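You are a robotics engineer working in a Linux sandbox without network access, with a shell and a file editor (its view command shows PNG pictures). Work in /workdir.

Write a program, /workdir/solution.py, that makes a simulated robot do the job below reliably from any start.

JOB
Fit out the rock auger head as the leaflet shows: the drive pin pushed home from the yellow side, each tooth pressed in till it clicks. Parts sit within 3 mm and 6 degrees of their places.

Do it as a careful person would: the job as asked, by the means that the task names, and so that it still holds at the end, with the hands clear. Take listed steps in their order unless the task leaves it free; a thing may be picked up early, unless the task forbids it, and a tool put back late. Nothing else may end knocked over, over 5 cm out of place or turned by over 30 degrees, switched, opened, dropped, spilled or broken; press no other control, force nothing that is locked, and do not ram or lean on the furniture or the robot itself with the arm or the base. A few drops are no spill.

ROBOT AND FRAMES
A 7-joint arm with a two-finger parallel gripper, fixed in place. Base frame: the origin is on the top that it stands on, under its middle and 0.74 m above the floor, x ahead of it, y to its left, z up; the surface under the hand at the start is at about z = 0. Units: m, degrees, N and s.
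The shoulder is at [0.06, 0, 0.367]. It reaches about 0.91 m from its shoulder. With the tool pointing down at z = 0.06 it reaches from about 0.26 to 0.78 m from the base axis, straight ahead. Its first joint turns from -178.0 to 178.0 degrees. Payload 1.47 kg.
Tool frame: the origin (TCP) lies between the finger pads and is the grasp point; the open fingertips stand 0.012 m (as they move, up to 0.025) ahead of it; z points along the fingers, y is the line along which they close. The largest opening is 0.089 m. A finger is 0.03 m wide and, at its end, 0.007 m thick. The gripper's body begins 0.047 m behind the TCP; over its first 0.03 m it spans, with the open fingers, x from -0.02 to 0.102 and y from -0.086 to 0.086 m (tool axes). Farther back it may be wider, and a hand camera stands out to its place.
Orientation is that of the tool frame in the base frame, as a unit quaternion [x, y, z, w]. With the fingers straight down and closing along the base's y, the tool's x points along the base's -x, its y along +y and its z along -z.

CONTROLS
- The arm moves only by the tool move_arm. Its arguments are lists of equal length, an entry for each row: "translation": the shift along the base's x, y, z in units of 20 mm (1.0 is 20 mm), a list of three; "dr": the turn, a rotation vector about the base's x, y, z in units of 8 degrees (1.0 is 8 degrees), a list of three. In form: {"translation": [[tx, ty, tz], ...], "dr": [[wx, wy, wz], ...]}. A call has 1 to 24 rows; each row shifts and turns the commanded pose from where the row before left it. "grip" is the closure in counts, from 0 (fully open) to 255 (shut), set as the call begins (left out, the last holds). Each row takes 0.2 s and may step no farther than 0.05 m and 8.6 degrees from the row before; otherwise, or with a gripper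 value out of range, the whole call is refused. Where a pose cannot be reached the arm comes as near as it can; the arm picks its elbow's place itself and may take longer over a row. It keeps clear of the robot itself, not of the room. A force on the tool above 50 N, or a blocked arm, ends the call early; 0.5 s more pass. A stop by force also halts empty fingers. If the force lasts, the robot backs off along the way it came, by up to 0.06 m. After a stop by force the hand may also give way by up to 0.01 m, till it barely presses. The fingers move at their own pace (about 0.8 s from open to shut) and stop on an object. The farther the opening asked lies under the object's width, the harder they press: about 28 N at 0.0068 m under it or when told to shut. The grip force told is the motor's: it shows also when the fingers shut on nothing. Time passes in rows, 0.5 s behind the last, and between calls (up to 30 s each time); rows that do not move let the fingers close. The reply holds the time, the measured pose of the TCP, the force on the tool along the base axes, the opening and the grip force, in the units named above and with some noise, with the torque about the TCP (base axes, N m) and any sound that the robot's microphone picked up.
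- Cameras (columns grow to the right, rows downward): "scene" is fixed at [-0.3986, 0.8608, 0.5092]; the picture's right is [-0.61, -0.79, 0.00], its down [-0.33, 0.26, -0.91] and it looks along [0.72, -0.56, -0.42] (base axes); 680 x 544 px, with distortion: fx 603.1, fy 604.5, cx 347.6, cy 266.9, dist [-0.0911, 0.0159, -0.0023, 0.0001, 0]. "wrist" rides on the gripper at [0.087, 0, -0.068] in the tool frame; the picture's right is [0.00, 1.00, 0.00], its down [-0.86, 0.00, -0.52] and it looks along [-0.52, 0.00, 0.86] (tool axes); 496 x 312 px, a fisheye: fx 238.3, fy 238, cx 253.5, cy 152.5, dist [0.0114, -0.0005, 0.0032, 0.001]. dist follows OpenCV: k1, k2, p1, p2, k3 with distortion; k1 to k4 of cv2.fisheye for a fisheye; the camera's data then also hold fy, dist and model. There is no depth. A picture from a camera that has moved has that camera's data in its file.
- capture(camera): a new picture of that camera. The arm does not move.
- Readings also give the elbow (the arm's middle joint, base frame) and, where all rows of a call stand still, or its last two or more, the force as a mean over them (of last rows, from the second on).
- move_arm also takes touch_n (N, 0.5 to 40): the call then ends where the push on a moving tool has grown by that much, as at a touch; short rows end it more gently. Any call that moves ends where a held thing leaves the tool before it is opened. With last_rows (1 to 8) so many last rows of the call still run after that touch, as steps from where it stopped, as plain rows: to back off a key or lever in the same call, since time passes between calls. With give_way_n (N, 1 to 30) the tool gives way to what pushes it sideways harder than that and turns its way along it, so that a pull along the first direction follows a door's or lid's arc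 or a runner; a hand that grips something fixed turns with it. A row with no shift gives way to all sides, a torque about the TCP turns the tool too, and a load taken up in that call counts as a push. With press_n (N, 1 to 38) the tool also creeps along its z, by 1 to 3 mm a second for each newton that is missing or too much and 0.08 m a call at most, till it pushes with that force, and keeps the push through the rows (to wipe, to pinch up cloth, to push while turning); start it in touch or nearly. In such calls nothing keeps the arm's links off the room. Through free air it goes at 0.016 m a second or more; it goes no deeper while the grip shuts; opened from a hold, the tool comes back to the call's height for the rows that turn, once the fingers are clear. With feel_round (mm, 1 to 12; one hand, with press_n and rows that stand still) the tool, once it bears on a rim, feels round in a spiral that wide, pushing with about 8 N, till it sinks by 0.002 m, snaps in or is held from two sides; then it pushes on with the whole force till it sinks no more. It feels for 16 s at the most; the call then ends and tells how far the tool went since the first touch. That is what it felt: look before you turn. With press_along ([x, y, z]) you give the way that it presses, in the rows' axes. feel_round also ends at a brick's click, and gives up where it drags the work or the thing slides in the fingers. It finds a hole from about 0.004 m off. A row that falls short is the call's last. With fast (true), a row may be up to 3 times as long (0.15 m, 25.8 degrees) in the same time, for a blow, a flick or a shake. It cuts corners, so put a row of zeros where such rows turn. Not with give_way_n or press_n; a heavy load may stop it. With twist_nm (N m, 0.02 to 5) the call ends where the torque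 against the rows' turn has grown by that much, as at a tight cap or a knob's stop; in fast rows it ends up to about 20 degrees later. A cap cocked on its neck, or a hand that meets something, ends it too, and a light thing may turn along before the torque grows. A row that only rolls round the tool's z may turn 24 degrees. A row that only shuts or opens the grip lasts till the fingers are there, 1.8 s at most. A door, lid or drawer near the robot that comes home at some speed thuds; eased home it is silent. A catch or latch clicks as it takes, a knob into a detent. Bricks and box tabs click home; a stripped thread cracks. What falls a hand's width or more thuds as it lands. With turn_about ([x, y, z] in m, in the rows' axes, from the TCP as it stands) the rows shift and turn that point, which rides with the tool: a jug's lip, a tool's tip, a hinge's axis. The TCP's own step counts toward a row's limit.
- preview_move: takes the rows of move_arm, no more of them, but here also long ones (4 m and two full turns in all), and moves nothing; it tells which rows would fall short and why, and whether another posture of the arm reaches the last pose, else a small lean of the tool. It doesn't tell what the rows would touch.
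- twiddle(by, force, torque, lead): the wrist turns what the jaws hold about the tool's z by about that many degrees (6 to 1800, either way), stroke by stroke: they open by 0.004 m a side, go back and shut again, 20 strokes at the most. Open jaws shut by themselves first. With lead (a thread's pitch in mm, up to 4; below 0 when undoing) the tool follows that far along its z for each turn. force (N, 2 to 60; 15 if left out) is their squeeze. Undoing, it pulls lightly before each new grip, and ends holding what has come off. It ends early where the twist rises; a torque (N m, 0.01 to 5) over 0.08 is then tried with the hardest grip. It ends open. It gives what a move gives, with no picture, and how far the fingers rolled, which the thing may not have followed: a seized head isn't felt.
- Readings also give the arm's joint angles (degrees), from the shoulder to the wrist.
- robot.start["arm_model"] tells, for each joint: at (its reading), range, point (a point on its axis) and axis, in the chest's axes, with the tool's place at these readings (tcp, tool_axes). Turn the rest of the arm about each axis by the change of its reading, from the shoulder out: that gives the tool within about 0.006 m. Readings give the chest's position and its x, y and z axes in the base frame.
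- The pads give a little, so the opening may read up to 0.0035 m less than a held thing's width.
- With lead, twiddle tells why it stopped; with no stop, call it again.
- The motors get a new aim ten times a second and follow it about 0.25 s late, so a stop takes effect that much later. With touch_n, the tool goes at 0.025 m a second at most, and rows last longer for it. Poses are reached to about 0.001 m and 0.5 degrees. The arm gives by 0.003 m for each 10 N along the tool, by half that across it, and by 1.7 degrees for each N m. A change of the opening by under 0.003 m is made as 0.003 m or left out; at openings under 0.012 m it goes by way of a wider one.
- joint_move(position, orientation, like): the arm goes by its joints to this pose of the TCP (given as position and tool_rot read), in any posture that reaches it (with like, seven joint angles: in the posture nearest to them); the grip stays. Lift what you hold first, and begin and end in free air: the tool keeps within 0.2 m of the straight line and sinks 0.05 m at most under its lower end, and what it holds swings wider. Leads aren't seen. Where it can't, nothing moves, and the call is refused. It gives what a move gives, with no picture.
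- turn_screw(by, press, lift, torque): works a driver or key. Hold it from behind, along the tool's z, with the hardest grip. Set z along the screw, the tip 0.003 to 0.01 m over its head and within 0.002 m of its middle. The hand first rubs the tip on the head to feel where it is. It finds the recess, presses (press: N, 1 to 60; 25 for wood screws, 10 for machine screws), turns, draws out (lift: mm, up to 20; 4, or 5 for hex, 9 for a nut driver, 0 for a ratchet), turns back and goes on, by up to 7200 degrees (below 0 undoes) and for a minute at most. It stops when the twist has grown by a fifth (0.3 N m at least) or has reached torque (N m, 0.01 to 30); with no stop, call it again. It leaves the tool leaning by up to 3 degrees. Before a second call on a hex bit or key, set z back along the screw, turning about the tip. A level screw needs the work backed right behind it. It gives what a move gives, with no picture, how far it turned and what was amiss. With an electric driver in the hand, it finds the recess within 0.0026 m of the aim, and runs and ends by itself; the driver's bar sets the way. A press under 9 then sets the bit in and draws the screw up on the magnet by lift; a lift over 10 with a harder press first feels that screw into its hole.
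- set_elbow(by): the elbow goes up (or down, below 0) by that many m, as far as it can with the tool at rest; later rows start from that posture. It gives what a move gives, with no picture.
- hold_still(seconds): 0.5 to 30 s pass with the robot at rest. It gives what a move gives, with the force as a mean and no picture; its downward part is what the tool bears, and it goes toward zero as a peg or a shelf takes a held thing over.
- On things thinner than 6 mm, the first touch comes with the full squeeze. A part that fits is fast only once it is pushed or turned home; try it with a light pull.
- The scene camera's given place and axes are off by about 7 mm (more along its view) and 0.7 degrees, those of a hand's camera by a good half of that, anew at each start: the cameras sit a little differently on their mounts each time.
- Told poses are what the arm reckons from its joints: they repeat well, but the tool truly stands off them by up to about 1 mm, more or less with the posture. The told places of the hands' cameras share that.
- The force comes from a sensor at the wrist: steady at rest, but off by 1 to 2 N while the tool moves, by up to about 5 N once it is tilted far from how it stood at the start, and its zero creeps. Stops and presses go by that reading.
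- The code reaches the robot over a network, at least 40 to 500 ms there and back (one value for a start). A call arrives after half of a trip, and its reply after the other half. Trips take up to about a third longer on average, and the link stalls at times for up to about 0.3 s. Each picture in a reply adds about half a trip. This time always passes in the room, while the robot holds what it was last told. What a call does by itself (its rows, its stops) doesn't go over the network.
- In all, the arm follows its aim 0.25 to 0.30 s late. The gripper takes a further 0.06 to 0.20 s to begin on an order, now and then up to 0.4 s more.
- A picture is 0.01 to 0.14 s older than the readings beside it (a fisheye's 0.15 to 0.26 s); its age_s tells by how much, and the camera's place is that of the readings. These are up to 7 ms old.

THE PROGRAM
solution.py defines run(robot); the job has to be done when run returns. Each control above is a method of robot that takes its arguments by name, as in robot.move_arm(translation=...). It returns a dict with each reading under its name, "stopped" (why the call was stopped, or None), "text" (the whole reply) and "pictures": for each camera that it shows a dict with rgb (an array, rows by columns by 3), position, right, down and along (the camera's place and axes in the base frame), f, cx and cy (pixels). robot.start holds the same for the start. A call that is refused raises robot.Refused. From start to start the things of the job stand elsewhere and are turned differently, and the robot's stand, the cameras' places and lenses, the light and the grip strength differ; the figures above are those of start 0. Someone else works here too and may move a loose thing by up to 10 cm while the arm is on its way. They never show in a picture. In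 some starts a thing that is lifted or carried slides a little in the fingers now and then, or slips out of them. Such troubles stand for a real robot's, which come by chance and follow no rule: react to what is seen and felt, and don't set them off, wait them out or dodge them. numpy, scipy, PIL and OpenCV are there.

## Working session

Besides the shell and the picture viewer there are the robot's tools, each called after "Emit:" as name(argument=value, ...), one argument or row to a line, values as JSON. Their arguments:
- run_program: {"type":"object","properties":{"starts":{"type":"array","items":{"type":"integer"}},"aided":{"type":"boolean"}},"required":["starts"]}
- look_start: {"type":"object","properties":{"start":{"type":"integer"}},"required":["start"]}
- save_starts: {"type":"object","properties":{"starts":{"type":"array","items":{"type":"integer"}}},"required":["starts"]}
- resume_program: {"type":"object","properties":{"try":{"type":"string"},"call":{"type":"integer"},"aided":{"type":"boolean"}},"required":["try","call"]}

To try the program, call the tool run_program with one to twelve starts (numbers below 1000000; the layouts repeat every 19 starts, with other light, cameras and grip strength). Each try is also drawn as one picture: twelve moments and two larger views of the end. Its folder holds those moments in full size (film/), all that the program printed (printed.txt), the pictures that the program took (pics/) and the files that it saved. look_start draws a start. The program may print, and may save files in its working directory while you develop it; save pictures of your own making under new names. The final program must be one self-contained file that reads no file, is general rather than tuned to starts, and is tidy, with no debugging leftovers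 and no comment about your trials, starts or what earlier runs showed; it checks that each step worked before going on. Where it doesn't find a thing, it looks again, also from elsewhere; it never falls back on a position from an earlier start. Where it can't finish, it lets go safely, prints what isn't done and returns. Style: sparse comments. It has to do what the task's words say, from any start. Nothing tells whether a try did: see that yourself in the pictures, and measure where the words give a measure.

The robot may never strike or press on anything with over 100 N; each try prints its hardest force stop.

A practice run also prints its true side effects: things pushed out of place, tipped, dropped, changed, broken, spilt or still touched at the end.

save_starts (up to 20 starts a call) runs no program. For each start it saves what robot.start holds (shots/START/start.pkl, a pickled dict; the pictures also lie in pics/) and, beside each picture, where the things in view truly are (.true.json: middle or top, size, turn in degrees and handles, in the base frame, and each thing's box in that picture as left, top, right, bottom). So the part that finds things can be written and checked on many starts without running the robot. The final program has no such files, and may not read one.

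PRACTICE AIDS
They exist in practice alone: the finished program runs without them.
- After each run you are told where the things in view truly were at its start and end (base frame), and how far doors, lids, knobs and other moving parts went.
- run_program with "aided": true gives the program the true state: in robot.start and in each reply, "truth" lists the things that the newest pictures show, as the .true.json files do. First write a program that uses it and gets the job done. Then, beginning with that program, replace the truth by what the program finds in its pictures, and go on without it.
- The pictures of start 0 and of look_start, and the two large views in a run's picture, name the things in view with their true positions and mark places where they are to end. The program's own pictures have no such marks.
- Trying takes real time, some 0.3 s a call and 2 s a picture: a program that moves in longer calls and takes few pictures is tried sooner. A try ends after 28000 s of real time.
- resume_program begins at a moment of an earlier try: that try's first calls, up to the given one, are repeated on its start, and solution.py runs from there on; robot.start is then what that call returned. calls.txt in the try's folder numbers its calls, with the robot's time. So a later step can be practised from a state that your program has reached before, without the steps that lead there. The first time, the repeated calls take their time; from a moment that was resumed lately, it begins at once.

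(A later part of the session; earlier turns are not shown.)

```bash
cd /workdir; sed -n 1400,1890p solution.py
```

```text
            cost[ok] += self.kin.reach(Ts[ok, None], bodies)[1] + lean_cost(Ts[ok])
        return [Stop(part, G[i], widths[i], cost[i]) for i in np.argsort(cost) if np.isfinite(cost[i])]

    def take_way(self, stop, name, way, bodies):
        """Notes the way in the stop if the arm can follow it."""
        Q, strain = self.kin.reach(np.array([[stop.T, shifted(stop.T, way[-1] / 2), shifted(stop.T, way[-1])]]), bodies)
        if np.isfinite(strain[0]):
            stop.ways[name], stop.postures[name] = way, Q[0, -1]
        return np.isfinite(strain[0])

    def on_table(self, stop, bodies):
        """Finds the opening and the ways in and out for a grip on a resting part; returns what they cost."""
        T, part = stop.T, stop.part
        gaps = [(gap, hand_room(T[None], stop.width + gap, bodies, 0.012, False)[0]) for gap in (0.018, 0.012, 0.008)
                if hand_room(T[None], stop.width + gap, [part])[0] > 0.001]
        gap, room = max(gaps, key=lambda g: min(g[0] / 2, g[1] - 0.001), default=(0, 0))
        if room < 0.0015:
            return np.inf
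        stop.opening, back = stop.width + gap, -T[:3, 2]
        asides = [unit((T[:3, 3] - p) * [1, 1, 0]) for p in (self.scene.head.T[:3, 3], 0.05 * EX)]
        ways = [[0.08 * unit(back + EZ)], [0.08 * back], [0.08 * EZ], [0.03 * back, 0.03 * back + 0.06 * EZ]]
        ways += [[0.005 * EZ, 0.008 * EZ + d * v, 0.08 * EZ + d * v] for v in asides for d in (0.02, 0.04)]
        ways += [[0.08 * unit(back + 0.5 * v)] for v in asides] + [[0.06 * back - 0.02 * asides[1]], [0.05 * back]]
        load = apply(inv(stop.G), part.shape.points)
        leeway = max(0, 0.005 - clearance(T[None], load, bodies, far=0.012, table=False)[0])
        best = {'empty': 0, 'loaded': 0}
        for way in ways:
            Ts = along(T, way)
            free = hand_room(Ts, stop.opening, bodies, 0.012, False).min()
            if free < min(best.values()) + 0.0012:
                continue
            rooms = {'empty': free * (hand_room(Ts, stop.opening, [part], table=False).min() > 0.001),
                     'loaded': min(free, clearance(Ts, load, bodies, far=0.012, table=False).min() + leeway)}
            for name, value in rooms.items():
                if value > best[name] + 0.0012 and self.take_way(stop, name, way, bodies):
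                    best[name] = value
            if min(best.values()) > max(min(room, 0.006) - 0.0012, 0):
                break
        least = min(room, gap / 2, 0.007, *best.values())
        return 2 * (1 - least / 0.007) ** 2 if least > 0 else np.inf

    def in_seat(self, stop, bodies):
        """The same for a part in its seat."""
        T, axis = stop.T, stop.part.axis
        stop.opening, way = stop.width + 0.009, [(DEPTHS[stop.part.kind] + HOVER) * axis]
        if min(hand_room(T[None], w, bodies)[0] for w in (stop.width, stop.opening)) < 0.0003:
            return np.inf
        room = hand_room(along(shifted(T, 0.005 * axis), way), stop.opening, bodies, 0.012).min()
        if room > 0.002 and self.take_way(stop, 'loaded', way, bodies):
            back = -T[:3, 2]
            for way in ([0.06 * unit(axis + back)], [0.06 * back], [0.06 * axis], [0.01 * axis, 0.01 * axis + 0.05 * EZ]):
                if hand_room(along(T, way), stop.opening, bodies + [stop.part]).min() > 0.002:
                    if self.take_way(stop, 'empty', way, bodies):
                        return 2 * (1 - min(room, 0.006) / 0.006) ** 2
        return np.inf

    def best_stop(self, part, grips, seated=False, limit=np.inf, skip=()):
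        bodies, best = [b for b in self.scene.bodies(part) if b not in skip] + FIXED, None
        for stop in self.candidates(part, grips, bodies)[:150]:
            if stop.cost >= limit:
                break
            stop.cost += (self.in_seat if seated else self.on_table)(stop, bodies)
            if stop.cost < limit:
                best, limit = stop, stop.cost - 0.05
        return best

    def direct(self, parts, seats, limit):
        """The cheapest first stop from which a single grip takes one of the parts to one of the seats."""
        best = None
        for grip in sorted(fitting_grips(parts[0].kind), key=lambda g: g.cost):
            pick = cheapest(self.best_stop(part, [grip], False, limit) for part in parts)
            put = pick and cheapest(self.best_stop(seat, [grip], True, limit - pick.cost + grip.cost) for seat in seats)
            if put:
                best, limit = pick, pick.cost + put.cost - grip.cost - 0.05
        return best

    def pick(self, kind, seats):
        """A stop for taking up a part to fit it or to lay it anew, else for making room round it."""
        parts = [p for p in self.scene.loose if p.kind == kind]
        stop = self.direct(parts, seats, 2.0) or cheapest(self.best_stop(p, carrying_grips(kind)) for p in parts)
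        for part in parts:
            stop = stop or self.make_room(part)
        if not stop:
            self.failed.clear()
            self.scene.loose.remove(parts[0])
            raise Trouble('no grip on the %s can be reached' % NAMES[kind])
        return stop

    def make_room(self, part):
        """A stop for taking away a neighbour that bars the grips on a part, or for sweeping the part out."""
        spans = {p: np.linalg.norm(p.middle - part.middle) for p in self.scene.loose if p.kind != part.kind}
        near = [p for p in sorted(spans, key=spans.get) if spans[p] < 0.13]
        neighbour = next(filter(None, (self.best_stop(p, carrying_grips(p.kind)) for p in near)), None)
        if neighbour and self.best_stop(part, carrying_grips(part.kind), skip=near):
            return neighbour
        return self.sweep(part) or neighbour

    def sweep(self, part):
        """A stop behind a part, for pushing it out of a tight place with the shut fingers."""
        bodies, P, strokes = self.scene.bodies(part) + FIXED, apply(part.T, part.shape.points), []
        for stroke in (spin(EZ * a) @ [length, 0, 0] for a in range(0, 360, 20) for length in (0.08, 0.04)):
            room = clearance(along(part.T, [stroke]), part.shape.points, bodies, far=0.08, table=False)
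            if room.min() > -0.002:
                stretch = abs(np.linalg.norm(part.middle + stroke - 0.06 * EX) - 0.5)
                strokes.append((0.2 * stretch - room[-1], len(strokes), stroke))
        grips = leaning_grips('tip', [(lean, 0, 0, 0) for lean in range(10, 81, 10)], 0.0)
        for (_, _, stroke), aside in itertools.product(sorted(strokes), (0, -0.016, 0.016)):
            ahead = unit(stroke)
            spot = part.middle - ahead * (((part.middle - P) @ ahead).max() + 0.018) + aside * np.cross(EZ, ahead)
            for stop in self.candidates(Body(part.kind, pose([*spot[:2], 0.003])), grips, bodies + [part])[:40]:
                back = -stop.T[:3, 2]
                for way in ([0.06 * back], [0.04 * unit(back * [1, 1, 0]), 0.1 * unit(back * [1, 1, 0.5])]):
                    if (hand_room(along(stop.T, [stroke, *(stroke + way)]), 0.0, bodies).min() > 0.0015
                            and hand_room(along(stop.T, way), 0.0, bodies + [part]).min() > 0.0015
                            and self.take_way(stop, 'empty', way, bodies)):
                        stop.part, stop.stroke = part, stroke
                        return stop

    def put(self, grip, seats):
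        """The best stop, with its seat, for fitting a held part; it may have to be let go a little short."""
        for short in (0, 0.003, 0.006):
            stops = [(self.best_stop(Body(seat.kind, shifted(seat.T, short * seat.axis)), [grip], True, 3.5), seat)
                     for seat in seats]
            if any(stop for stop, _ in stops):
                return min((pair for pair in stops if pair[0]), key=lambda pair: pair[0].cost)
        return None, None

    def places(self):
        """Free places on the table, the best first."""
        X = self.scene.ground
        room = np.min([b.distance(X + z * EZ, 0.12) for b in self.scene.bodies() + FIXED for z in (0.01, 0.08)], 0)
        cost = 12 * (0.12 - room) + 4 * np.abs(np.linalg.norm(X - 0.06 * EX, axis=1) - 0.5)
        chosen = []
        for i in np.argsort(cost):
            if room[i] > 0.05 and len(chosen) < 4 and all(np.linalg.norm(X[i] - p) > 0.08 for p in chosen):
                chosen.append(X[i])
        return chosen

    def set_down(self, part, grip, seats):
        """A stop just over the table that leaves a held part easier to fit; its rest is the part as it then lies."""
        fallback = None
        for place in self.places():
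            puts, outward = [], np.degrees(np.arctan2(place[1], place[0] - 0.06))
            for tilt, roll, more, cost in LAYS[part.kind]:
                for heading in (180, 135, -135, 90, -90) if tilt or part.kind == 'pilot' else (0,):
                    at = pose(place) @ turned(EZ, outward + heading)
                    goal = Body(part.kind, shifted(at @ resting(part.kind, tilt + more, roll), ALOFT * EZ))
                    put = self.best_stop(goal, [grip])
                    if put:
                        put.rest = Body(part.kind, at @ resting(part.kind, tilt, roll))
                        puts.append((put.cost + cost, len(puts), put))
            for _, _, put in sorted(puts):
                if not seats or self.direct([put.rest], seats, 1.8):
                    return put
                fallback = fallback or put
        return fallback

# ---------------------------------------------------------------- the job

SEATED = 0.0025
INSERTIONS = 4


class Seat(Body):
    """A part's place on the head, and what is known of the part in it."""
    clicked = home = doubted = False
    pushes = 0


class Job:
    def __init__(self, robot):
        self.robot, self.arm = robot, Arm(robot)
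        self.scene = Scene(robot, self.arm)
        self.planner = Planner(self.arm, self.scene)
        self.held = self.G = self.width = self.last_seen = None
        self.attempts, self.way_out, self.seats = 0, [], []

    def open_seats(self, kind):
        return [seat for seat in self.seats if seat.kind == kind and seat not in self.scene.fitted]

    def unfinished(self):
        left = {kind: n - sum(seat.kind == kind and seat.home for seat in self.seats) for kind, n in COUNTS.items()}
        return ['%d x %s' % (n, NAMES[kind]) for kind, n in left.items() if n]

    def work(self):
        self.persist(self.scene.survey, 3)
        self.seats = [Seat(kind, self.scene.head.T @ S) for kind in COUNTS for S in SEATS[kind]]
        for _ in range(3):
            for kind, count in COUNTS.items():
                self.persist(lambda: self.fit_all(kind), 8 + 4 * count)
            if self.persist(self.inspect, 2):
                return

    def persist(self, step, tries):
        """Runs a step, backing out and beginning anew after each setback."""
        for attempt in range(tries):
            try:
                if attempt:
                    self.recover()
                return step()
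            except Stuck:
                raise
            except Exception as trouble:
                print('Setback:', trouble)
        raise Stuck('too many setbacks')

    def fit_all(self, kind):
        for _ in range(10 + 8 * COUNTS[kind]):
            unsure = [seat for seat in self.scene.fitted if not seat.home and seat.pushes < 4]
            if self.held:
                self.deliver(kind)
            elif unsure:
                self.drive_home(unsure[0])
            elif self.open_seats(kind):
                self.fetch(kind)
            else:
                return
        raise Stuck('no headway with the ' + NAMES[kind])

    def inspect(self):
        """Looks at the finished head; the pilot point and the teeth vouch for what lies under them."""
        shots, fine = self.scene.seat_views(), True
        for seat in self.seats:
            if seat.kind in ('pilot', 'pin', 'tooth') and seat.home and not seat.doubted:
                gap = self.scene.standing_out(seat, shots)
                if gap is None or gap > 0.004:
                    seat.home, seat.doubted, seat.pushes, fine = False, True, 0, False
        return fine

    def withdraw(self):
        """Sets down what is still held and takes the hand well clear."""
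        self.recover()
        if self.held:
            self.deliver(None)
        if self.scene.head:
            self.scene.view(self.scene.head.T[:3, 3], 0.45)

    def recover(self):
        """Backs out of where the hand is and notes a part that has left the fingers."""
        arm = self.arm
        arm.settle()
        if self.held and arm.opening < 0.004:
            self.last_seen, self.held = (self.held.kind, arm.wake), None
        if self.way_out:
            arm.touch(self.way_out, 25, 0.005)
        elif hand_room(arm.T[None], arm.opening, self.scene.bodies())[0] < 0.01:
            arm.touch([shifted(arm.aim, 0.04 * EZ)], 10, 0.005)
        self.way_out = []

    def leave(self, **options):
        self.arm.go(self.way_out, 0.01, **options)
        self.way_out = []

    # -- taking up

    def fetch(self, kind):
        scene = self.scene
        if self.last_seen and scene.missing(self.last_seen[0]):
            self.retrieve(*self.last_seen)
        elif any(part.kind == kind for part in scene.loose):
            stop = self.planner.pick(kind, self.open_seats(kind))
            if stop.stroke is not None:
                self.sweep(stop)
            elif self.approach(stop):
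                self.take(stop)
        elif not self.retrieve(kind) and not self.retrieve(kind, scene.head.middle):
            raise Stuck('the %s was not found' % NAMES[kind])

    def retrieve(self, kind, near=None):
        """Looks for a lost part, also in the seats if it was lost near them."""
        scene, self.last_seen = self.scene, None
        self.arm.grip(0.06)
        if near is not None and np.linalg.norm((near - scene.head.middle)[:2]) < 0.11:
            shots = scene.seat_views()
            for seat in self.open_seats(kind):
                if not seat.pushes and scene.standing_out(seat, shots) is not None:
                    scene.fitted.append(seat)
                    return True
        return scene.search(kind, near)

    def approach(self, stop):
        """Goes over the part and looks; tells whether the grip is still good."""
        arm, scene, part = self.arm, self.scene, stop.part
        planned, self.last_seen = part.T, (part.kind, part.middle)
        arm.grip(stop.opening)
        self.reach(stop, 'empty')
        if part not in scene.update([scene.shoot()], part.middle, 0.2) and part in scene.loose:
            scene.update([scene.view(part.middle, 0.24)], part.middle, 0.2)
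            if part in scene.loose and apart(part.T, planned)[0] < 0.005:
                self.reach(stop, 'empty')
        shift, turn = apart(part.T, planned)
        if part not in scene.loose or shift > 0.005 or turn > 8:
            return False
        stop.T = part.T @ stop.G
        path = np.concatenate([stop.T[None], along(stop.T, stop.ways['empty'])])
        return hand_room(path, stop.opening, scene.bodies(part), table=False).min() > 0.0003

    def reach(self, stop, way):
        """Travels to where the way to a stop begins."""
        path = stop.path(way)[::-1]
        load = apply(inv(self.G), self.held.shape.points) if self.held else None
        try:
            self.arm.travel(stop.postures[way], path[0], self.scene.bodies(), load)
            if not self.arm.allows(path[1:] + [stop.T]):
                raise Trouble('the arm cannot reach in there')
        except Trouble:
            if not self.held or self.holding():
                self.planner.failed.append(stop.T)
            raise

    def take(self, stop):
        arm, part = self.arm, stop.part
        self.scene.loose.remove(part)
        self.way_out = stop.path('empty')
        if arm.touch(self.way_out[::-1] + [stop.T], 7, 0.005) and apart(arm.T, stop.T)[0] > 0.0025:
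            self.planner.failed.append(stop.T)
            raise Trouble('something is in the way of the fingers')
        arm.grip(0)
        if abs(arm.opening - stop.width) > 0.0045:
            arm.grip(stop.opening)
            self.planner.failed.append(stop.T)
            raise Trouble('the %s was missed' % NAMES[part.kind])
        self.held, self.G, self.width, self.attempts = part, squared(inv(part.T) @ arm.T), arm.opening, 0
        self.way_out = stop.path('loaded')
        self.leave(touch_n=15)
        self.look_in_hand()

    def sweep(self, stop):
        arm, part = self.arm, stop.part
        arm.grip(0)
        self.reach(stop, 'empty')
        self.planner.failed.append(stop.T)
        self.scene.loose.remove(part)
        self.last_seen, self.way_out = (part.kind, part.middle + stop.stroke), stop.path('empty')
        arm.touch(self.way_out[-2::-1] + [stop.T], 6, 0.005)
        if apart(arm.T, stop.T)[0] < 0.004:
            arm.touch([shifted(arm.aim, stop.stroke)], 10, 0.005)
            self.way_out = [shifted(arm.aim, shift) for shift in stop.ways['empty']]
        self.leave()

    def holding(self):
        return abs(self.arm.opening - self.width) < 0.004

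    def look_in_hand(self):
        """Measures how the held part sits in the fingers; returns the picture."""
        part = self.held
        if not self.holding():
            raise Trouble('the %s has slipped out' % NAMES[part.kind])
        shot = self.scene.shoot()
        part.T = shot.tool @ inv(self.G)
        if fit_held(part, shot, self.scene.bodies()):
            self.attempts = max(self.attempts, INSERTIONS)
        self.G, self.width = inv(part.T) @ shot.tool, shot.opening
        return shot

    # -- putting in

    def deliver(self, kind):
        """Fits the held part if that can be done, else sets it down."""
        part, seats = self.held, self.open_seats(kind) if self.held.kind == kind else []
        grip, stop = Grip(part.kind, self.G, self.width), None
        self.attempts += 1
        if self.arm.opening < 0.004:
            raise Trouble('the %s has slipped out' % NAMES[part.kind])
        if self.holding() and seats and self.attempts <= INSERTIONS:
            stop, seat = self.planner.put(grip, seats)
            if stop:
                return self.insert(stop, seat)
        if self.holding() and self.attempts <= INSERTIONS + 3:
            stop = self.planner.set_down(part, grip, seats)
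        return self.set_down(stop) if stop else self.abandon()

    def carry(self, stop):
        """Carries the part to a stop and looks; returns the picture and how the tool has shifted on the part."""
        before = self.G
        self.reach(stop, 'loaded')
        shot = self.look_in_hand()
        shift, turn = apart(before, self.G)
        if shift > 0.004 or turn > 7:
            raise Trouble('the %s has slid in the fingers' % NAMES[self.held.kind])
        return shot, inv(before) @ self.G

    def let_go(self, stop):
        self.arm.grip(stop.opening)
        self.held, self.way_out = None, [shifted(self.arm.aim, shift) for shift in stop.ways['empty']]
        self.leave()

    def set_down(self, stop):
        arm, scene, part = self.arm, self.scene, self.held
        stop.T = stop.T @ self.carry(stop)[1]
        self.way_out = stop.path('loaded')
        arm.touch(self.way_out[-2::-1] + [stop.T, shifted(stop.T, -(ALOFT + 0.004) * EZ)], 3, 0.004)
        if not self.holding() or apart(arm.T, stop.T)[0] > 0.009:
            self.planner.failed.append(stop.T)
            raise Trouble('the %s did not come down on the table' % NAMES[part.kind])
        part.T, part.spread, part.floor = stop.rest.T, ON_TOP, 0.0
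        scene.loose.append(part)
        self.last_seen = (part.kind, part.middle)
        self.let_go(stop)
        scene.update([scene.shoot()], part.middle, 0.2)

    def abandon(self):
        """Lowers the held part on a free place, however it sits in the fingers, and lets go."""
        arm, part = self.arm, self.held
        poses = [pose(place + 0.12 * EZ, spin(EZ * a) @ DOWN) for place in self.planner.places() for a in range(0, 360, 45)]
        if poses:
            with contextlib.suppress(Trouble):
                self.scene.visit(np.array(poses), np.arange(len(poses)) // 8 * 0.3, apply(inv(self.G), part.shape.points))
        self.way_out = [arm.aim]
        arm.touch([shifted(arm.aim, (0.028 - arm.aim[2, 3]) * EZ)], 3, 0.004)
        arm.grip(arm.opening + 0.02)
        self.last_seen, self.held = (part.kind, arm.T[:3, 3]), None
        self.leave()

    def head_shift(self, shot):
        """Where the head seems to be from this posture of the arm, against where it was found."""
        head = Body('head', self.scene.head.T)
        fit([head], [(1, 1, 1, 0, 0, 0)], [shot], self.scene.fitted + [self.held] * bool(self.held), (3, 2, 1.5))
        return head.middle - self.scene.head.middle

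    def insert(self, stop, seat):
        arm, kind, axis, depth = self.arm, seat.kind, seat.axis, DEPTHS[seat.kind]
        shot, slide = self.carry(stop)
        T = shifted(stop.T @ slide, seat.middle - stop.part.middle + self.head_shift(shot))

        def gap():
            if not self.holding():
                raise Trouble('the %s has slipped out' % NAMES[kind])
            return (arm.T[:3, 3] - T[:3, 3]) @ axis

        self.way_out, clicks = [shifted(T, (depth + HOVER) * axis)], arm.clicks
        arm.touch(self.way_out + [shifted(T, -0.003 * axis)])
        if gap() > 0.004:
            arm.press(-axis, 10, 1.6 + 50 * min(gap(), 0.06), give_way_n=2)
            if gap() > 0.008:
                arm.press(-axis, 14, 1, feel_round=4)
                arm.press(-axis, 12, 1.6 + 50 * np.clip(gap(), 0, 0.06), give_way_n=2)
            arm.ease(-axis)
        if gap() > 0.4 * depth:
            self.way_out = [shifted(arm.aim, (depth + HOVER - gap()) * axis)]
            raise Trouble('the %s did not go in' % NAMES[kind])
        if kind == 'tooth' and arm.clicks == clicks:
            arm.press(-axis, 25, 2.4, give_way_n=4)
            arm.ease(-axis)
        self.scene.fitted.append(seat)
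        seat.clicked, seat.pushes, felt = arm.clicks > clicks, 0, gap()
        self.let_go(stop)
        seen = self.scene.standing_out(seat, [self.scene.shoot()])
        if seen is not None and kind != 'pin':
            seat.home = seat.clicked if kind == 'tooth' else max(felt, seen - 0.001) < SEATED

    def drive_home(self, seat):
        """Pushes on a part's end with the fingertips, which also feel how deep it sits."""
        arm, scene, axis = self.arm, self.scene, seat.axis
        seat.pushes += 1
        stop = self.planner.best_stop(seat, pushing_grips(seat.kind), True)
        if stop is None:
            raise Trouble('the end of the %s cannot be reached' % NAMES[seat.kind])
        arm.grip(stop.width)
        self.reach(stop, 'loaded')
        T = shifted(stop.T, self.head_shift(scene.shoot()))
        self.way_out, clicks = stop.path('loaded'), arm.clicks
        if not arm.touch([shifted(T, -0.006 * axis)], 4, 0.004):
            scene.fitted.remove(seat)
            seat.clicked, self.last_seen = False, (seat.kind, seat.middle)
            raise Trouble('the %s is not in its seat' % NAMES[seat.kind])
        seat.clicked &= (arm.T[:3, 3] - T[:3, 3]) @ axis < 0.003
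        tight = seat.kind == 'tooth' and not seat.clicked
        arm.press(-axis, 38 if tight or seat.pushes > 1 else 20, 3, give_way_n=5)
        if tight and arm.clicks == clicks:
            arm.send([shifted(arm.aim, -d * axis) for d in (0.001, 0.002, 0.0025, 0.0025)])
        gap = (arm.T[:3, 3] - T[:3, 3]) @ axis
        arm.ease(-axis)
        self.leave()
        seat.clicked |= arm.clicks > clicks
        seat.home = (seat.clicked or gap < 0 < seat.pushes - 1) if seat.kind == 'tooth' else gap < SEATED


def run(robot):
    job = Job(robot)
    try:
        job.work()
    except Stuck as reason:
        print('Stopped:', reason)
    with contextlib.suppress(Stuck):
        job.persist(job.withdraw, 8)
    print('Not done: ' + ', '.join(job.unfinished()) if job.unfinished() else 'The auger head is fitted out.')
```

```bash
cd /workdir; ls dev src; cat dev/mk.sh dev/build.sh; cat dev/hook.py 2>/dev/null | head -120; ls runs/018_start1014 runs/018_start1020; head -c 1500 runs/018_start1020/calls.txt
```

```text
dev:
base0.py
build.sh
case9.pkl
ctx.sh
data.py
fit.py
fix.pkl
fx.pkl
geo.py
head1.py
head2.py
heads.pkl
hook.py
inh.pkl
lg.sh
mk.sh
mk_inh.py
nogrip.pkl
parts.pkl
run_survey.py
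run_x1.py
run_x2.py
sol.py
sol_new.py
t_ba.py
t_cal.py
t_case.py
t_close.py
t_close2.py
t_dbg.py
t_err.py
t_fix.py
t_hand.py
t_head.py
t_inh.py
t_inh0.py
t_inh2.py
t_insp.py
t_look.py
t_moved.py
t_nogrip.py
t_nogrip2.py
t_nudge.py
t_parts.py
t_plan.py
t_plan2.py
t_plan3.py
t_push.py
t_rec.py
t_route.py
t_route2.py
t_route3.py
t_route4.py
t_slide.py
t_stand.py
t_tr.py
t_v.py
t_why.py
topv.py
view.py
x_drop.py
x_head1.npy
x_head2.npy

src:
p1_geometry.py
p2_shapes.py
p3_arm.py
p4_vision.py
p5_finding.py
p6_scene.py
p7_plan.py
p8_job.py
#!/bin/bash
cd /workdir/dev; ./build.sh; cat sol.py hook.py $1 > ../solution.py; python3 -m py_compile ../solution.py; python3 -m pyflakes sol.py 2>/dev/null
#!/bin/bash
cd /workdir/src; cat p?_*.py > ../dev/sol.py


# ---- dev hooks
import pickle, time, traceback
LOG=[];JOB=[None];_out=open('log.txt','w');TRUTH=[None]
np.set_printoptions(precision=2,suppress=True,linewidth=200)
def log(*a):
    print('%6.1f'%(JOB[0].arm.reply['time_s'] if JOB[0] else 0),*a,file=_out,flush=True)
def wrap(cls,name,after=None,before=None):
    f=getattr(cls,name)
    def g(self,*a,**k):
        st=before(self,*a,**k) if before else None
        r=f(self,*a,**k)
        if after: after(self,r,st,*a,**k)
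        return r
    setattr(cls,name,g)
def _shot(self,s,st):
    j=JOB[0]
    LOG.append(dict(raw=np.clip(s.raw+.5,0,255).astype(np.uint8),told=s.tool@self.mount,T=s.T,tool=s.tool,opening=s.opening,gain=self.gain,t=self.arm.reply['time_s'],
      bodies=[(b.kind,b.T.copy()) for b in self.bodies()],nfit=len(self.fitted),held=j and j.held and (j.held.kind,j.G.copy()),truth=TRUTH[0]))
wrap(Scene,'shoot',_shot)
def sid(): return '#%d'%(len(LOG)-1)
def _init(self,r,st,robot):
    JOB[0]=self
wrap(Job,'__init__',_init)
def _note(self,r,st,reply):
    if reply.get('heard'): log('   HEARD',reply['heard'])
    if reply.get('stopped') and 'as much as was asked' not in reply['stopped']: log('   STOPPED',reply['stopped'][:110],self.T[:3,3],self.opening)
wrap(Arm,'note',_note)
REF=[None]
def rel():
    a=JOB[0].arm
    if REF[0] is None: return ''
    T,S=REF[0];R=S[:3,:3]
    return 'p%s r%s F%s w%.1f'%(np.round((a.T[:3,3]-T[:3,3])@R*1e3,1),np.round(spin_of(a.T[:3,:3]@T[:3,:3].T)@R,1),np.round(np.array(a.reply['ft_force'])@R,0),a.opening*1e3)
def _hs(self,r,st,shot): 
    HS[0]=r;log('   head shift',r*1e3)
HS=[np.zeros(3)];wrap(Job,'head_shift',_hs)
def _touch_b(self,poses,force=4,step=0.003):
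    if CUR[0] is not None and force==4: REF[0]=(shifted(poses[-1],CUR[0][1]*CUR[0][0].axis),CUR[0][0].T)
wrap(Arm,'touch',lambda self,r,st,*a,**k: log('   touch',r,rel()) if CUR[0] is not None else (log('   touch',a[1:],r,'%.1f'%(1e3*apart(self.T,a[0][-1])[0])) if r else None),_touch_b)
wrap(Arm,'press',lambda self,r,st,d,f,s,**k: log('   press',f,'feel' if 'feel_round' in k else '',rel()))
CUR=[None]
def _ins(self,stop,seat): CUR[0]=(seat,0.003);REF[0]=None;log('INSERT',seat.kind,self.seats.index(seat),'cost %.1f short %.0f'%(stop.cost,1e3*np.linalg.norm(seat.middle-stop.part.middle)))
def _clr(self,*a,**k):
    if len(a)>2: log('   home',a[-1].home)
    CUR[0]=None
wrap(Job,'insert',_clr,_ins)
def _dh(self,seat): CUR[0]=(seat,0.006);REF[0]=None;log('DRIVE',seat.kind,self.seats.index(seat))
wrap(Job,'drive_home',_clr,_dh)
wrap(Job,'recover',None,lambda self:_clr(self))
_p=print
def print(*a,**k):
    _p(*a,**k)
    if not k and a and a[0]=='Setback:': log('RECOVER',str(a[1])[:100],'' if isinstance(a[1],Trouble) else 'CRASH '+traceback.format_exc())
def _ap_b(self,stop):
    log('PICK',stop.part.kind,stop.part.middle,'lean %d%s w%.0f cost %.1f'%(round(angle(-stop.G[:3,2],EZ)),'ts'[int(stop.G[2,0]<-1e-6)],stop.width*1e3,stop.cost));return stop.part.T
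wrap(Job,'approach',lambda self,r,T,stop: log('   looked',sid(),r,'%.1fmm %.1fdeg'%(apart(T,stop.part.T)[0]*1e3,apart(T,stop.part.T)[1]),'' if stop.part in self.scene.loose else 'GONE',len(self.scene.loose)),_ap_b)
def _lh(self,r,G):
    E=inv(self.G)@G;m=self.held.shape.middle
    LOG[-1]['G']=self.G.copy();LOG[-1]['G0']=G
    log('   in hand',sid(),np.round((apply(inv(self.G),m)-apply(inv(G),m))*1e3,1),np.round(spin_of(E[:3,:3]),1),'%.2f %d w%.1f'%(self.held.share,self.held.count,self.arm.opening*1e3))
wrap(Job,'look_in_hand',_lh,lambda self:self.G)
wrap(Job,'set_down',None,lambda self,stop: log('SETDOWN',stop and (stop.part.middle,round(stop.cost,1))))
wrap(Job,'abandon',None,lambda self: log('ABANDON'))
wrap(Scene,'examine',lambda self,r,st,*a: log('   examined',a,sid(),[(p.middle,round(angle(p.axis,EZ))) for p in r]))
_w=Job.work
def _work(self):
    try: _w(self)
    except Exception: log('CRASH',traceback.format_exc());raise
Job.work=_work
wrap(Scene,'standing_out',lambda self,r,st,seat,shots: log('   standing',seat.kind,sid(),None if r is None else '%.1f'%(r*1e3)))
wrap(Scene,'survey',lambda self,r,st: log('SURVEY',len(self.loose)))
wrap(Scene,'search',lambda self,r,st,*a: log('SEARCHED',a,r,sid(),[(p.middle,round(angle(p.axis,EZ))) for p in self.loose if p.kind==a[0]]))
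_run=run
def run(robot):
    cap=robot.capture
    class R:
        def __getattr__(s,n): return getattr(robot,n)
        def capture(s,**k):
            r=cap(**k);TRUTH[0]=r.get('truth');return r
    try: _run(R())
    finally:
        j=JOB[0];log('END',j.unfinished(),'cpu %.0f'%time.process_time())
        pickle.dump(dict(shots=LOG,head=j.scene.head and j.scene.head.T,fix=j.scene.fix),open('log.pkl','wb'))
wrap(Job,'sweep',None,lambda self,stop: log('SWEEP',stop.part.kind,stop.part.middle,stop.stroke,'lean %d'%angle(stop.T[:3,2],-EZ)))
runs/018_start1014:
calls.txt
film
film.png
pics
printed.txt
solution.py

runs/018_start1020:
calls.txt
film
film.png
pics
printed.txt
solution.py
1 0.5 s preview_move
2 3.0 s move_arm
3 3.0 s capture
4 3.5 s preview_move
5 5.9 s move_arm
6 6.1 s capture
7 6.3 s preview_move
8 10.2 s move_arm
9 10.3 s capture
10 10.7 s preview_move
11 15.1 s move_arm
12 15.2 s capture
13 15.4 s preview_move
14 19.2 s move_arm
15 19.3 s capture
16 19.5 s preview_move
17 23.1 s move_arm
18 23.2 s capture
19 23.4 s preview_move
20 27.2 s move_arm
21 28.8 s joint_move
22 28.8 s capture
23 44.0 s move_arm
24 44.9 s move_arm
25 45.0 s preview_move
26 48.4 s move_arm
27 50.1 s joint_move
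28 50.2 s preview_move
29 50.3 s capture
30 55.5 s move_arm
31 57.2 s move_arm
32 58.0 s move_arm
33 62.1 s move_arm
34 62.2 s capture
35 64.3 s preview_move
36 69.7 s move_arm
37 71.6 s joint_move
38 71.7 s preview_move
39 71.8 s capture
40 74.3 s move_arm
41 79.0 s move_arm
42 88.3 s move_arm
43 89.2 s move_arm
44 90.7 s move_arm
45 91.7 s preview_move
46 92.9 s move_arm
47 93.8 s preview_move
48 95.1 s move_arm
49 96.0 s preview_move
50 97.3 s move_arm
51 98.2 s preview_move
52 103.5 s move_arm
53 108.9 s move_arm
54 110.1 s move_arm
55 111.6 s move_arm
56 112.4 s move_arm
57 115.7 s move_arm
58 117.3 s move_arm
59 118.1 s move_arm
60 118.3 s preview_move
61 120.4 s move_arm
62 120.5 s capture
63 121.4 s preview_move
64 126.9 s move_arm
65 128.5 s move_arm
66 128.6 s capture
67 128.9 s preview_move
68 131.1 s move_arm
69 131.2 s capture
70 131.4 s preview_move
71 133.7 s move_arm
72 133.8 s capture
73 134.0 s preview_move
74 139.3 s move_arm
75 141.1 s join
```

```bash
cd /workdir/dev; cat ctx.sh lg.sh; cat view.py; ./mk.sh; cd ..; for s in 1020 1023; do echo == $s; sed -n 30,75p runs/018_start$s/calls.txt | tr '\n' ';'; echo; done; ls runs/018_start1020/pics | head -20
```

```text
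#!/bin/bash
# usage: ctx.sh run before after [pattern]
grep -v "head shift\|press 1.5\|home True" /workdir/runs/$1/log.txt | sed 's/<run_path>.Trouble: //; s/; the commanded.*one//; s/; the commanded[^[]*//; s/array//g; s/stopped in //' | grep -B$2 -A$3 "${4:-RECOVER\|ABANDON\|CRASH\|examined}" | cut -c1-150
#!/bin/bash
grep -v "press 1.5\|home True" /workdir/runs/$1/log.txt | sed 's/<run_path>.Trouble: //; s/; the commanded.*one//; s/; the commanded[^[]*//; s/array//g; s/stopped in //; s/np.float64//' | awk -v a=$2 -v b=$3 '$1>=a && $1<=b' | cut -c1-160
from data import *
def runlog(d):
    d=glob.glob('/workdir/runs/'+d)[0];log=pickle.load(open(d+'/log.pkl','rb'));cam=lens(d)
    return log,[mkshot(s,cam,None,log['shots'][-1]['gain']) for s in log['shots']]
def zoom(s,P,half=40,k=5,bodies=()):
    uv=s.project(np.asarray(P)).round().astype(int);off=uv-half
    big=cv2.copyMakeBorder(u8(s),400,400,400,400,0)
    c=cv2.resize(big[off[1]+400:off[1]+400+2*half,off[0]+400:off[0]+400+2*half],None,fx=k,fy=k,interpolation=cv2.INTER_CUBIC)
    for b in bodies: draw(c,s,b,(0,255,0),k,off)
    return c
== 1020
30 55.5 s move_arm;31 57.2 s move_arm;32 58.0 s move_arm;33 62.1 s move_arm;34 62.2 s capture;35 64.3 s preview_move;36 69.7 s move_arm;37 71.6 s joint_move;38 71.7 s preview_move;39 71.8 s capture;40 74.3 s move_arm;41 79.0 s move_arm;42 88.3 s move_arm;43 89.2 s move_arm;44 90.7 s move_arm;45 91.7 s preview_move;46 92.9 s move_arm;47 93.8 s preview_move;48 95.1 s move_arm;49 96.0 s preview_move;50 97.3 s move_arm;51 98.2 s preview_move;52 103.5 s move_arm;53 108.9 s move_arm;54 110.1 s move_arm;55 111.6 s move_arm;56 112.4 s move_arm;57 115.7 s move_arm;58 117.3 s move_arm;59 118.1 s move_arm;60 118.3 s preview_move;61 120.4 s move_arm;62 120.5 s capture;63 121.4 s preview_move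;64 126.9 s move_arm;65 128.5 s move_arm;66 128.6 s capture;67 128.9 s preview_move;68 131.1 s move_arm;69 131.2 s capture;70 131.4 s preview_move;71 133.7 s move_arm;72 133.8 s capture;73 134.0 s preview_move;74 139.3 s move_arm;75 141.1 s joint_move;
== 1023
30 64.4 s move_arm;31 65.4 s move_arm;32 69.8 s move_arm;33 70.1 s capture;34 71.7 s preview_move;35 76.6 s move_arm;36 76.9 s preview_move;37 77.2 s capture;38 82.5 s move_arm;39 83.5 s move_arm;40 85.2 s move_arm;41 87.9 s preview_move;42 89.3 s move_arm;43 92.0 s preview_move;44 93.3 s move_arm;45 95.8 s preview_move;46 97.2 s move_arm;47 99.6 s preview_move;48 101.0 s move_arm;49 103.4 s preview_move;50 104.8 s move_arm;51 107.7 s preview_move;52 109.1 s move_arm;53 110.4 s move_arm;54 112.1 s move_arm;55 113.4 s move_arm;56 115.0 s move_arm;57 116.5 s move_arm;58 117.6 s move_arm;59 119.3 s preview_move;60 125.0 s move_arm;61 126.5 s move_arm;62 126.8 s capture;63 127.3 s preview_move;64 131.4 s move_arm;65 131.7 s capture;66 132.2 s preview_move;67 136.3 s move_arm;68 136.6 s capture;69 139.2 s move_arm;70 140.2 s move_arm;71 140.5 s preview_move;72 144.6 s move_arm;73 144.9 s preview_move;74 145.2 s capture;75 150.0 s move_arm;
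000_scene.json
000_scene.png
000_wrist.json
000_wrist.png
003_wrist.json
003_wrist.png
007_wrist.json
007_wrist.png
010_wrist.json
010_wrist.png
014_wrist.json
014_wrist.png
017_wrist.json
017_wrist.png
021_wrist.json
021_wrist.png
026_wrist.json
026_wrist.png
035_wrist.json
035_wrist.png
```

Emit:
run_program(
  starts=[1014,1020,1023,1015],
  aided=true,
)

```text
start 1014: the program ran to its end; ended at 222 s after 157 calls; force stops 0; side effects: none; picture: runs/019_start1014/film.png
truly, at the start (base frame, m): wear sleeve middle [0.574, -0.261, 0.019], turned -6.0 degrees; wear sleeve middle [0.502, -0.191, 0.019], turned -29.0 degrees; wear sleeve middle [0.536, -0.401, 0.019], turned -30.0 degrees; wear sleeve middle [0.583, -0.204, 0.019], turned 77.0 degrees; wear collar middle [0.69, -0.093, 0.005], turned -31.0 degrees; pilot point middle [0.223, -0.442, 0.043], turned 146.0 degrees; drive pin middle [0.314, -0.098, 0.007], turned -170.0 degrees; bullet tooth middle [0.431, -0.078, 0.014], turned -111.0 degrees; bullet tooth middle [0.12, -0.194, 0.014], turned 100.0 degrees; bullet tooth middle [0.258, -0.346, 0.014], turned -177.0 degrees; bullet tooth middle [0.031, -0.32, 0.014], turned -174.0 degrees; leaflet middle [0.53, -0.562, 0.133], turned 176.0 degrees
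truly, at the end (base frame, m): wear sleeve middle [0.574, -0.261, 0.019], turned -6.0 degrees; wear sleeve middle [0.502, -0.191, 0.019], turned -29.0 degrees; wear sleeve middle [0.536, -0.401, 0.019], turned -30.0 degrees; wear sleeve middle [0.583, -0.204, 0.019], turned 77.0 degrees; wear collar middle [0.4, -0.31, 0.097], turned 159.0 degrees; pilot point middle [0.223, -0.442, 0.043], turned 146.0 degrees; drive pin middle [0.314, -0.098, 0.007], turned -170.0 degrees; bullet tooth middle [0.431, -0.078, 0.014], turned -111.0 degrees; bullet tooth middle [0.12, -0.194, 0.014], turned 100.0 degrees; bullet tooth middle [0.258, -0.346, 0.014], turned -177.0 degrees; bullet tooth middle [0.031, -0.32, 0.014], turned -174.0 degrees; leaflet middle [0.53, -0.562, 0.133], turned 176.0 degrees
Stopped: no headway with the pilot point
Not done: 1 x pilot point, 1 x drive pin, 4 x wear sleeve, 4 x tooth

start 1020: the program ran to its end; ended at 963 s after 512 calls; force stops 0; side effects: none; picture: runs/019_start1020/film.png
truly, at the start (base frame, m): wear sleeve middle [0.044, 0.327, 0.019], turned 19.0 degrees; wear sleeve middle [0.211, 0.329, 0.019], turned 144.0 degrees; wear sleeve middle [0.207, 0.416, 0.019], turned 35.0 degrees; wear sleeve middle [0.101, 0.374, 0.019], turned 86.0 degrees; wear collar middle [0.353, 0.193, 0.005], turned -169.0 degrees; pilot point middle [0.279, 0.759, 0.043], turned -41.0 degrees; drive pin middle [0.447, 0.498, 0.007], turned 54.0 degrees; bullet tooth middle [0.332, 0.425, 0.014], turned 145.0 degrees; bullet tooth middle [0.362, 0.632, 0.014], turned -127.0 degrees; bullet tooth middle [0.519, 0.479, 0.014], turned -135.0 degrees; bullet tooth middle [0.575, 0.584, 0.014], turned 105.0 degrees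; leaflet middle [0.04, 0.644, 0.133], turned 42.0 degrees
truly, at the end (base frame, m): wear sleeve middle [0.316, 0.58, 0.111], turned -112.0 degrees; wear sleeve middle [0.258, 0.595, 0.111], turned -69.0 degrees; wear sleeve middle [0.222, 0.479, 0.111], turned -72.0 degrees; wear sleeve middle [0.165, 0.494, 0.111], turned -172.0 degrees; wear collar middle [0.24, 0.538, 0.097], turned 18.0 degrees; pilot point middle [0.24, 0.537, 0.145], turned -135.0 degrees; drive pin middle [0.246, 0.532, 0.122], turned -136.0 degrees; bullet tooth middle [0.232, 0.475, 0.138], turned 115.0 degrees; bullet tooth middle [0.249, 0.6, 0.138], turned -17.0 degrees; bullet tooth middle [0.311, 0.59, 0.138], turned -30.0 degrees; bullet tooth middle [0.169, 0.485, 0.138], turned 125.0 degrees; leaflet middle [0.04, 0.644, 0.133], turned 42.0 degrees
Setback: the wear collar has slid in the fingers
Setback: the wear collar did not go in
Setback: the wear collar has slid in the fingers
Setback: the wear collar did not go in
Setback: the drive pin did not come down on the table
Setback: the wear sleeve was missed
Setback: a move was cut short: stopped in row 7: the held thing left the tool; the commanded pose is now the measured one
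The auger head is fitted out.

start 1023: the program ran to its end; ended at 780 s after 370 calls; force stops 0; side effects: none; picture: runs/019_start1023/film.png
truly, at the start (base frame, m): wear sleeve middle [0.785, 0.15, 0.019], turned 15.0 degrees; wear sleeve middle [0.305, 0.143, 0.019], turned 178.0 degrees; wear sleeve middle [0.724, 0.171, 0.019], turned 59.0 degrees; wear sleeve middle [0.624, 0.246, 0.019], turned -148.0 degrees; wear collar middle [0.683, 0.346, 0.005], turned 107.0 degrees; pilot point middle [0.405, 0.376, 0.043], turned -158.0 degrees; drive pin middle [0.328, 0.362, 0.007], turned 177.0 degrees; bullet tooth middle [0.323, 0.263, 0.014], turned 155.0 degrees; bullet tooth middle [0.283, 0.263, 0.013], turned 7.0 degrees; bullet tooth middle [0.146, 0.352, 0.014], turned 23.0 degrees; bullet tooth middle [0.297, 0.092, 0.014], turned 50.0 degrees; leaflet middle [0.436, -0.077, 0.133], turned 169.0 degrees
truly, at the end (base frame, m): wear sleeve middle [0.504, 0.218, 0.111], turned 81.0 degrees; wear sleeve middle [0.366, 0.213, 0.111], turned 75.0 degrees; wear sleeve middle [0.534, 0.167, 0.111], turned -113.0 degrees; wear sleeve middle [0.396, 0.162, 0.111], turned -98.0 degrees; wear collar middle [0.45, 0.19, 0.097], turned 110.0 degrees; pilot point middle [0.45, 0.189, 0.145], turned 180.0 degrees; drive pin middle [0.45, 0.198, 0.122], turned 180.0 degrees; bullet tooth middle [0.501, 0.228, 0.138], turned -39.0 degrees; bullet tooth middle [0.363, 0.203, 0.138], turned 104.0 degrees; bullet tooth middle [0.538, 0.177, 0.138], turned -76.0 degrees; bullet tooth middle [0.399, 0.152, 0.138], turned 144.0 degrees; leaflet middle [0.436, -0.077, 0.133], turned 169.0 degrees
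Setback: a move was cut short: stopped in row 11: the held thing left the tool; the commanded pose is now the measured one
The auger head is fitted out.

start 1015: the program ran to its end; ended at 887 s after 418 calls; force stops 0; side effects: none; picture: runs/019_start1015/film.png
truly, at the start (base frame, m): wear sleeve middle [0.727, 0.328, 0.019], turned 71.0 degrees; wear sleeve middle [0.692, 0.256, 0.019], turned 4.0 degrees; wear sleeve middle [0.691, 0.17, 0.019], turned 39.0 degrees; wear sleeve middle [0.575, 0.348, 0.019], turned 143.0 degrees; wear collar middle [0.599, 0.267, 0.005], turned 56.0 degrees; pilot point middle [0.461, 0.265, 0.043], turned -136.0 degrees; drive pin middle [0.335, 0.187, 0.007], turned -129.0 degrees; bullet tooth middle [0.363, 0.046, 0.013], turned 58.0 degrees; bullet tooth middle [0.398, 0.015, 0.013], turned 88.0 degrees; bullet tooth middle [0.385, 0.201, 0.014], turned -122.0 degrees; bullet tooth middle [0.292, 0.083, 0.014], turned -97.0 degrees
truly, at the end (base frame, m): wear sleeve middle [0.555, 0.157, 0.111], turned -174.0 degrees; wear sleeve middle [0.519, 0.041, 0.111], turned -79.0 degrees; wear sleeve middle [0.613, 0.142, 0.111], turned 131.0 degrees; wear sleeve middle [0.462, 0.056, 0.111], turned 138.0 degrees; wear collar middle [0.537, 0.099, 0.097], turned -69.0 degrees; pilot point middle [0.538, 0.099, 0.145], turned -135.0 degrees; drive pin middle [0.532, 0.105, 0.122], turned -135.0 degrees; bullet tooth middle [0.546, 0.162, 0.138], turned -44.0 degrees; bullet tooth middle [0.529, 0.036, 0.138], turned -39.0 degrees; bullet tooth middle [0.608, 0.152, 0.138], turned -105.0 degrees; bullet tooth middle [0.466, 0.046, 0.138], turned 100.0 degrees; leaflet middle [0.805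, -0.021, 0.133], turned -135.0 degrees
Setback: a move was cut short: stopped in row 9: the held thing left the tool; the commanded pose is now the measured one
Setback: a move was cut short: stopped in row 7: the held thing left the tool; the commanded pose is now the measured one
The auger head is fitted out.
```

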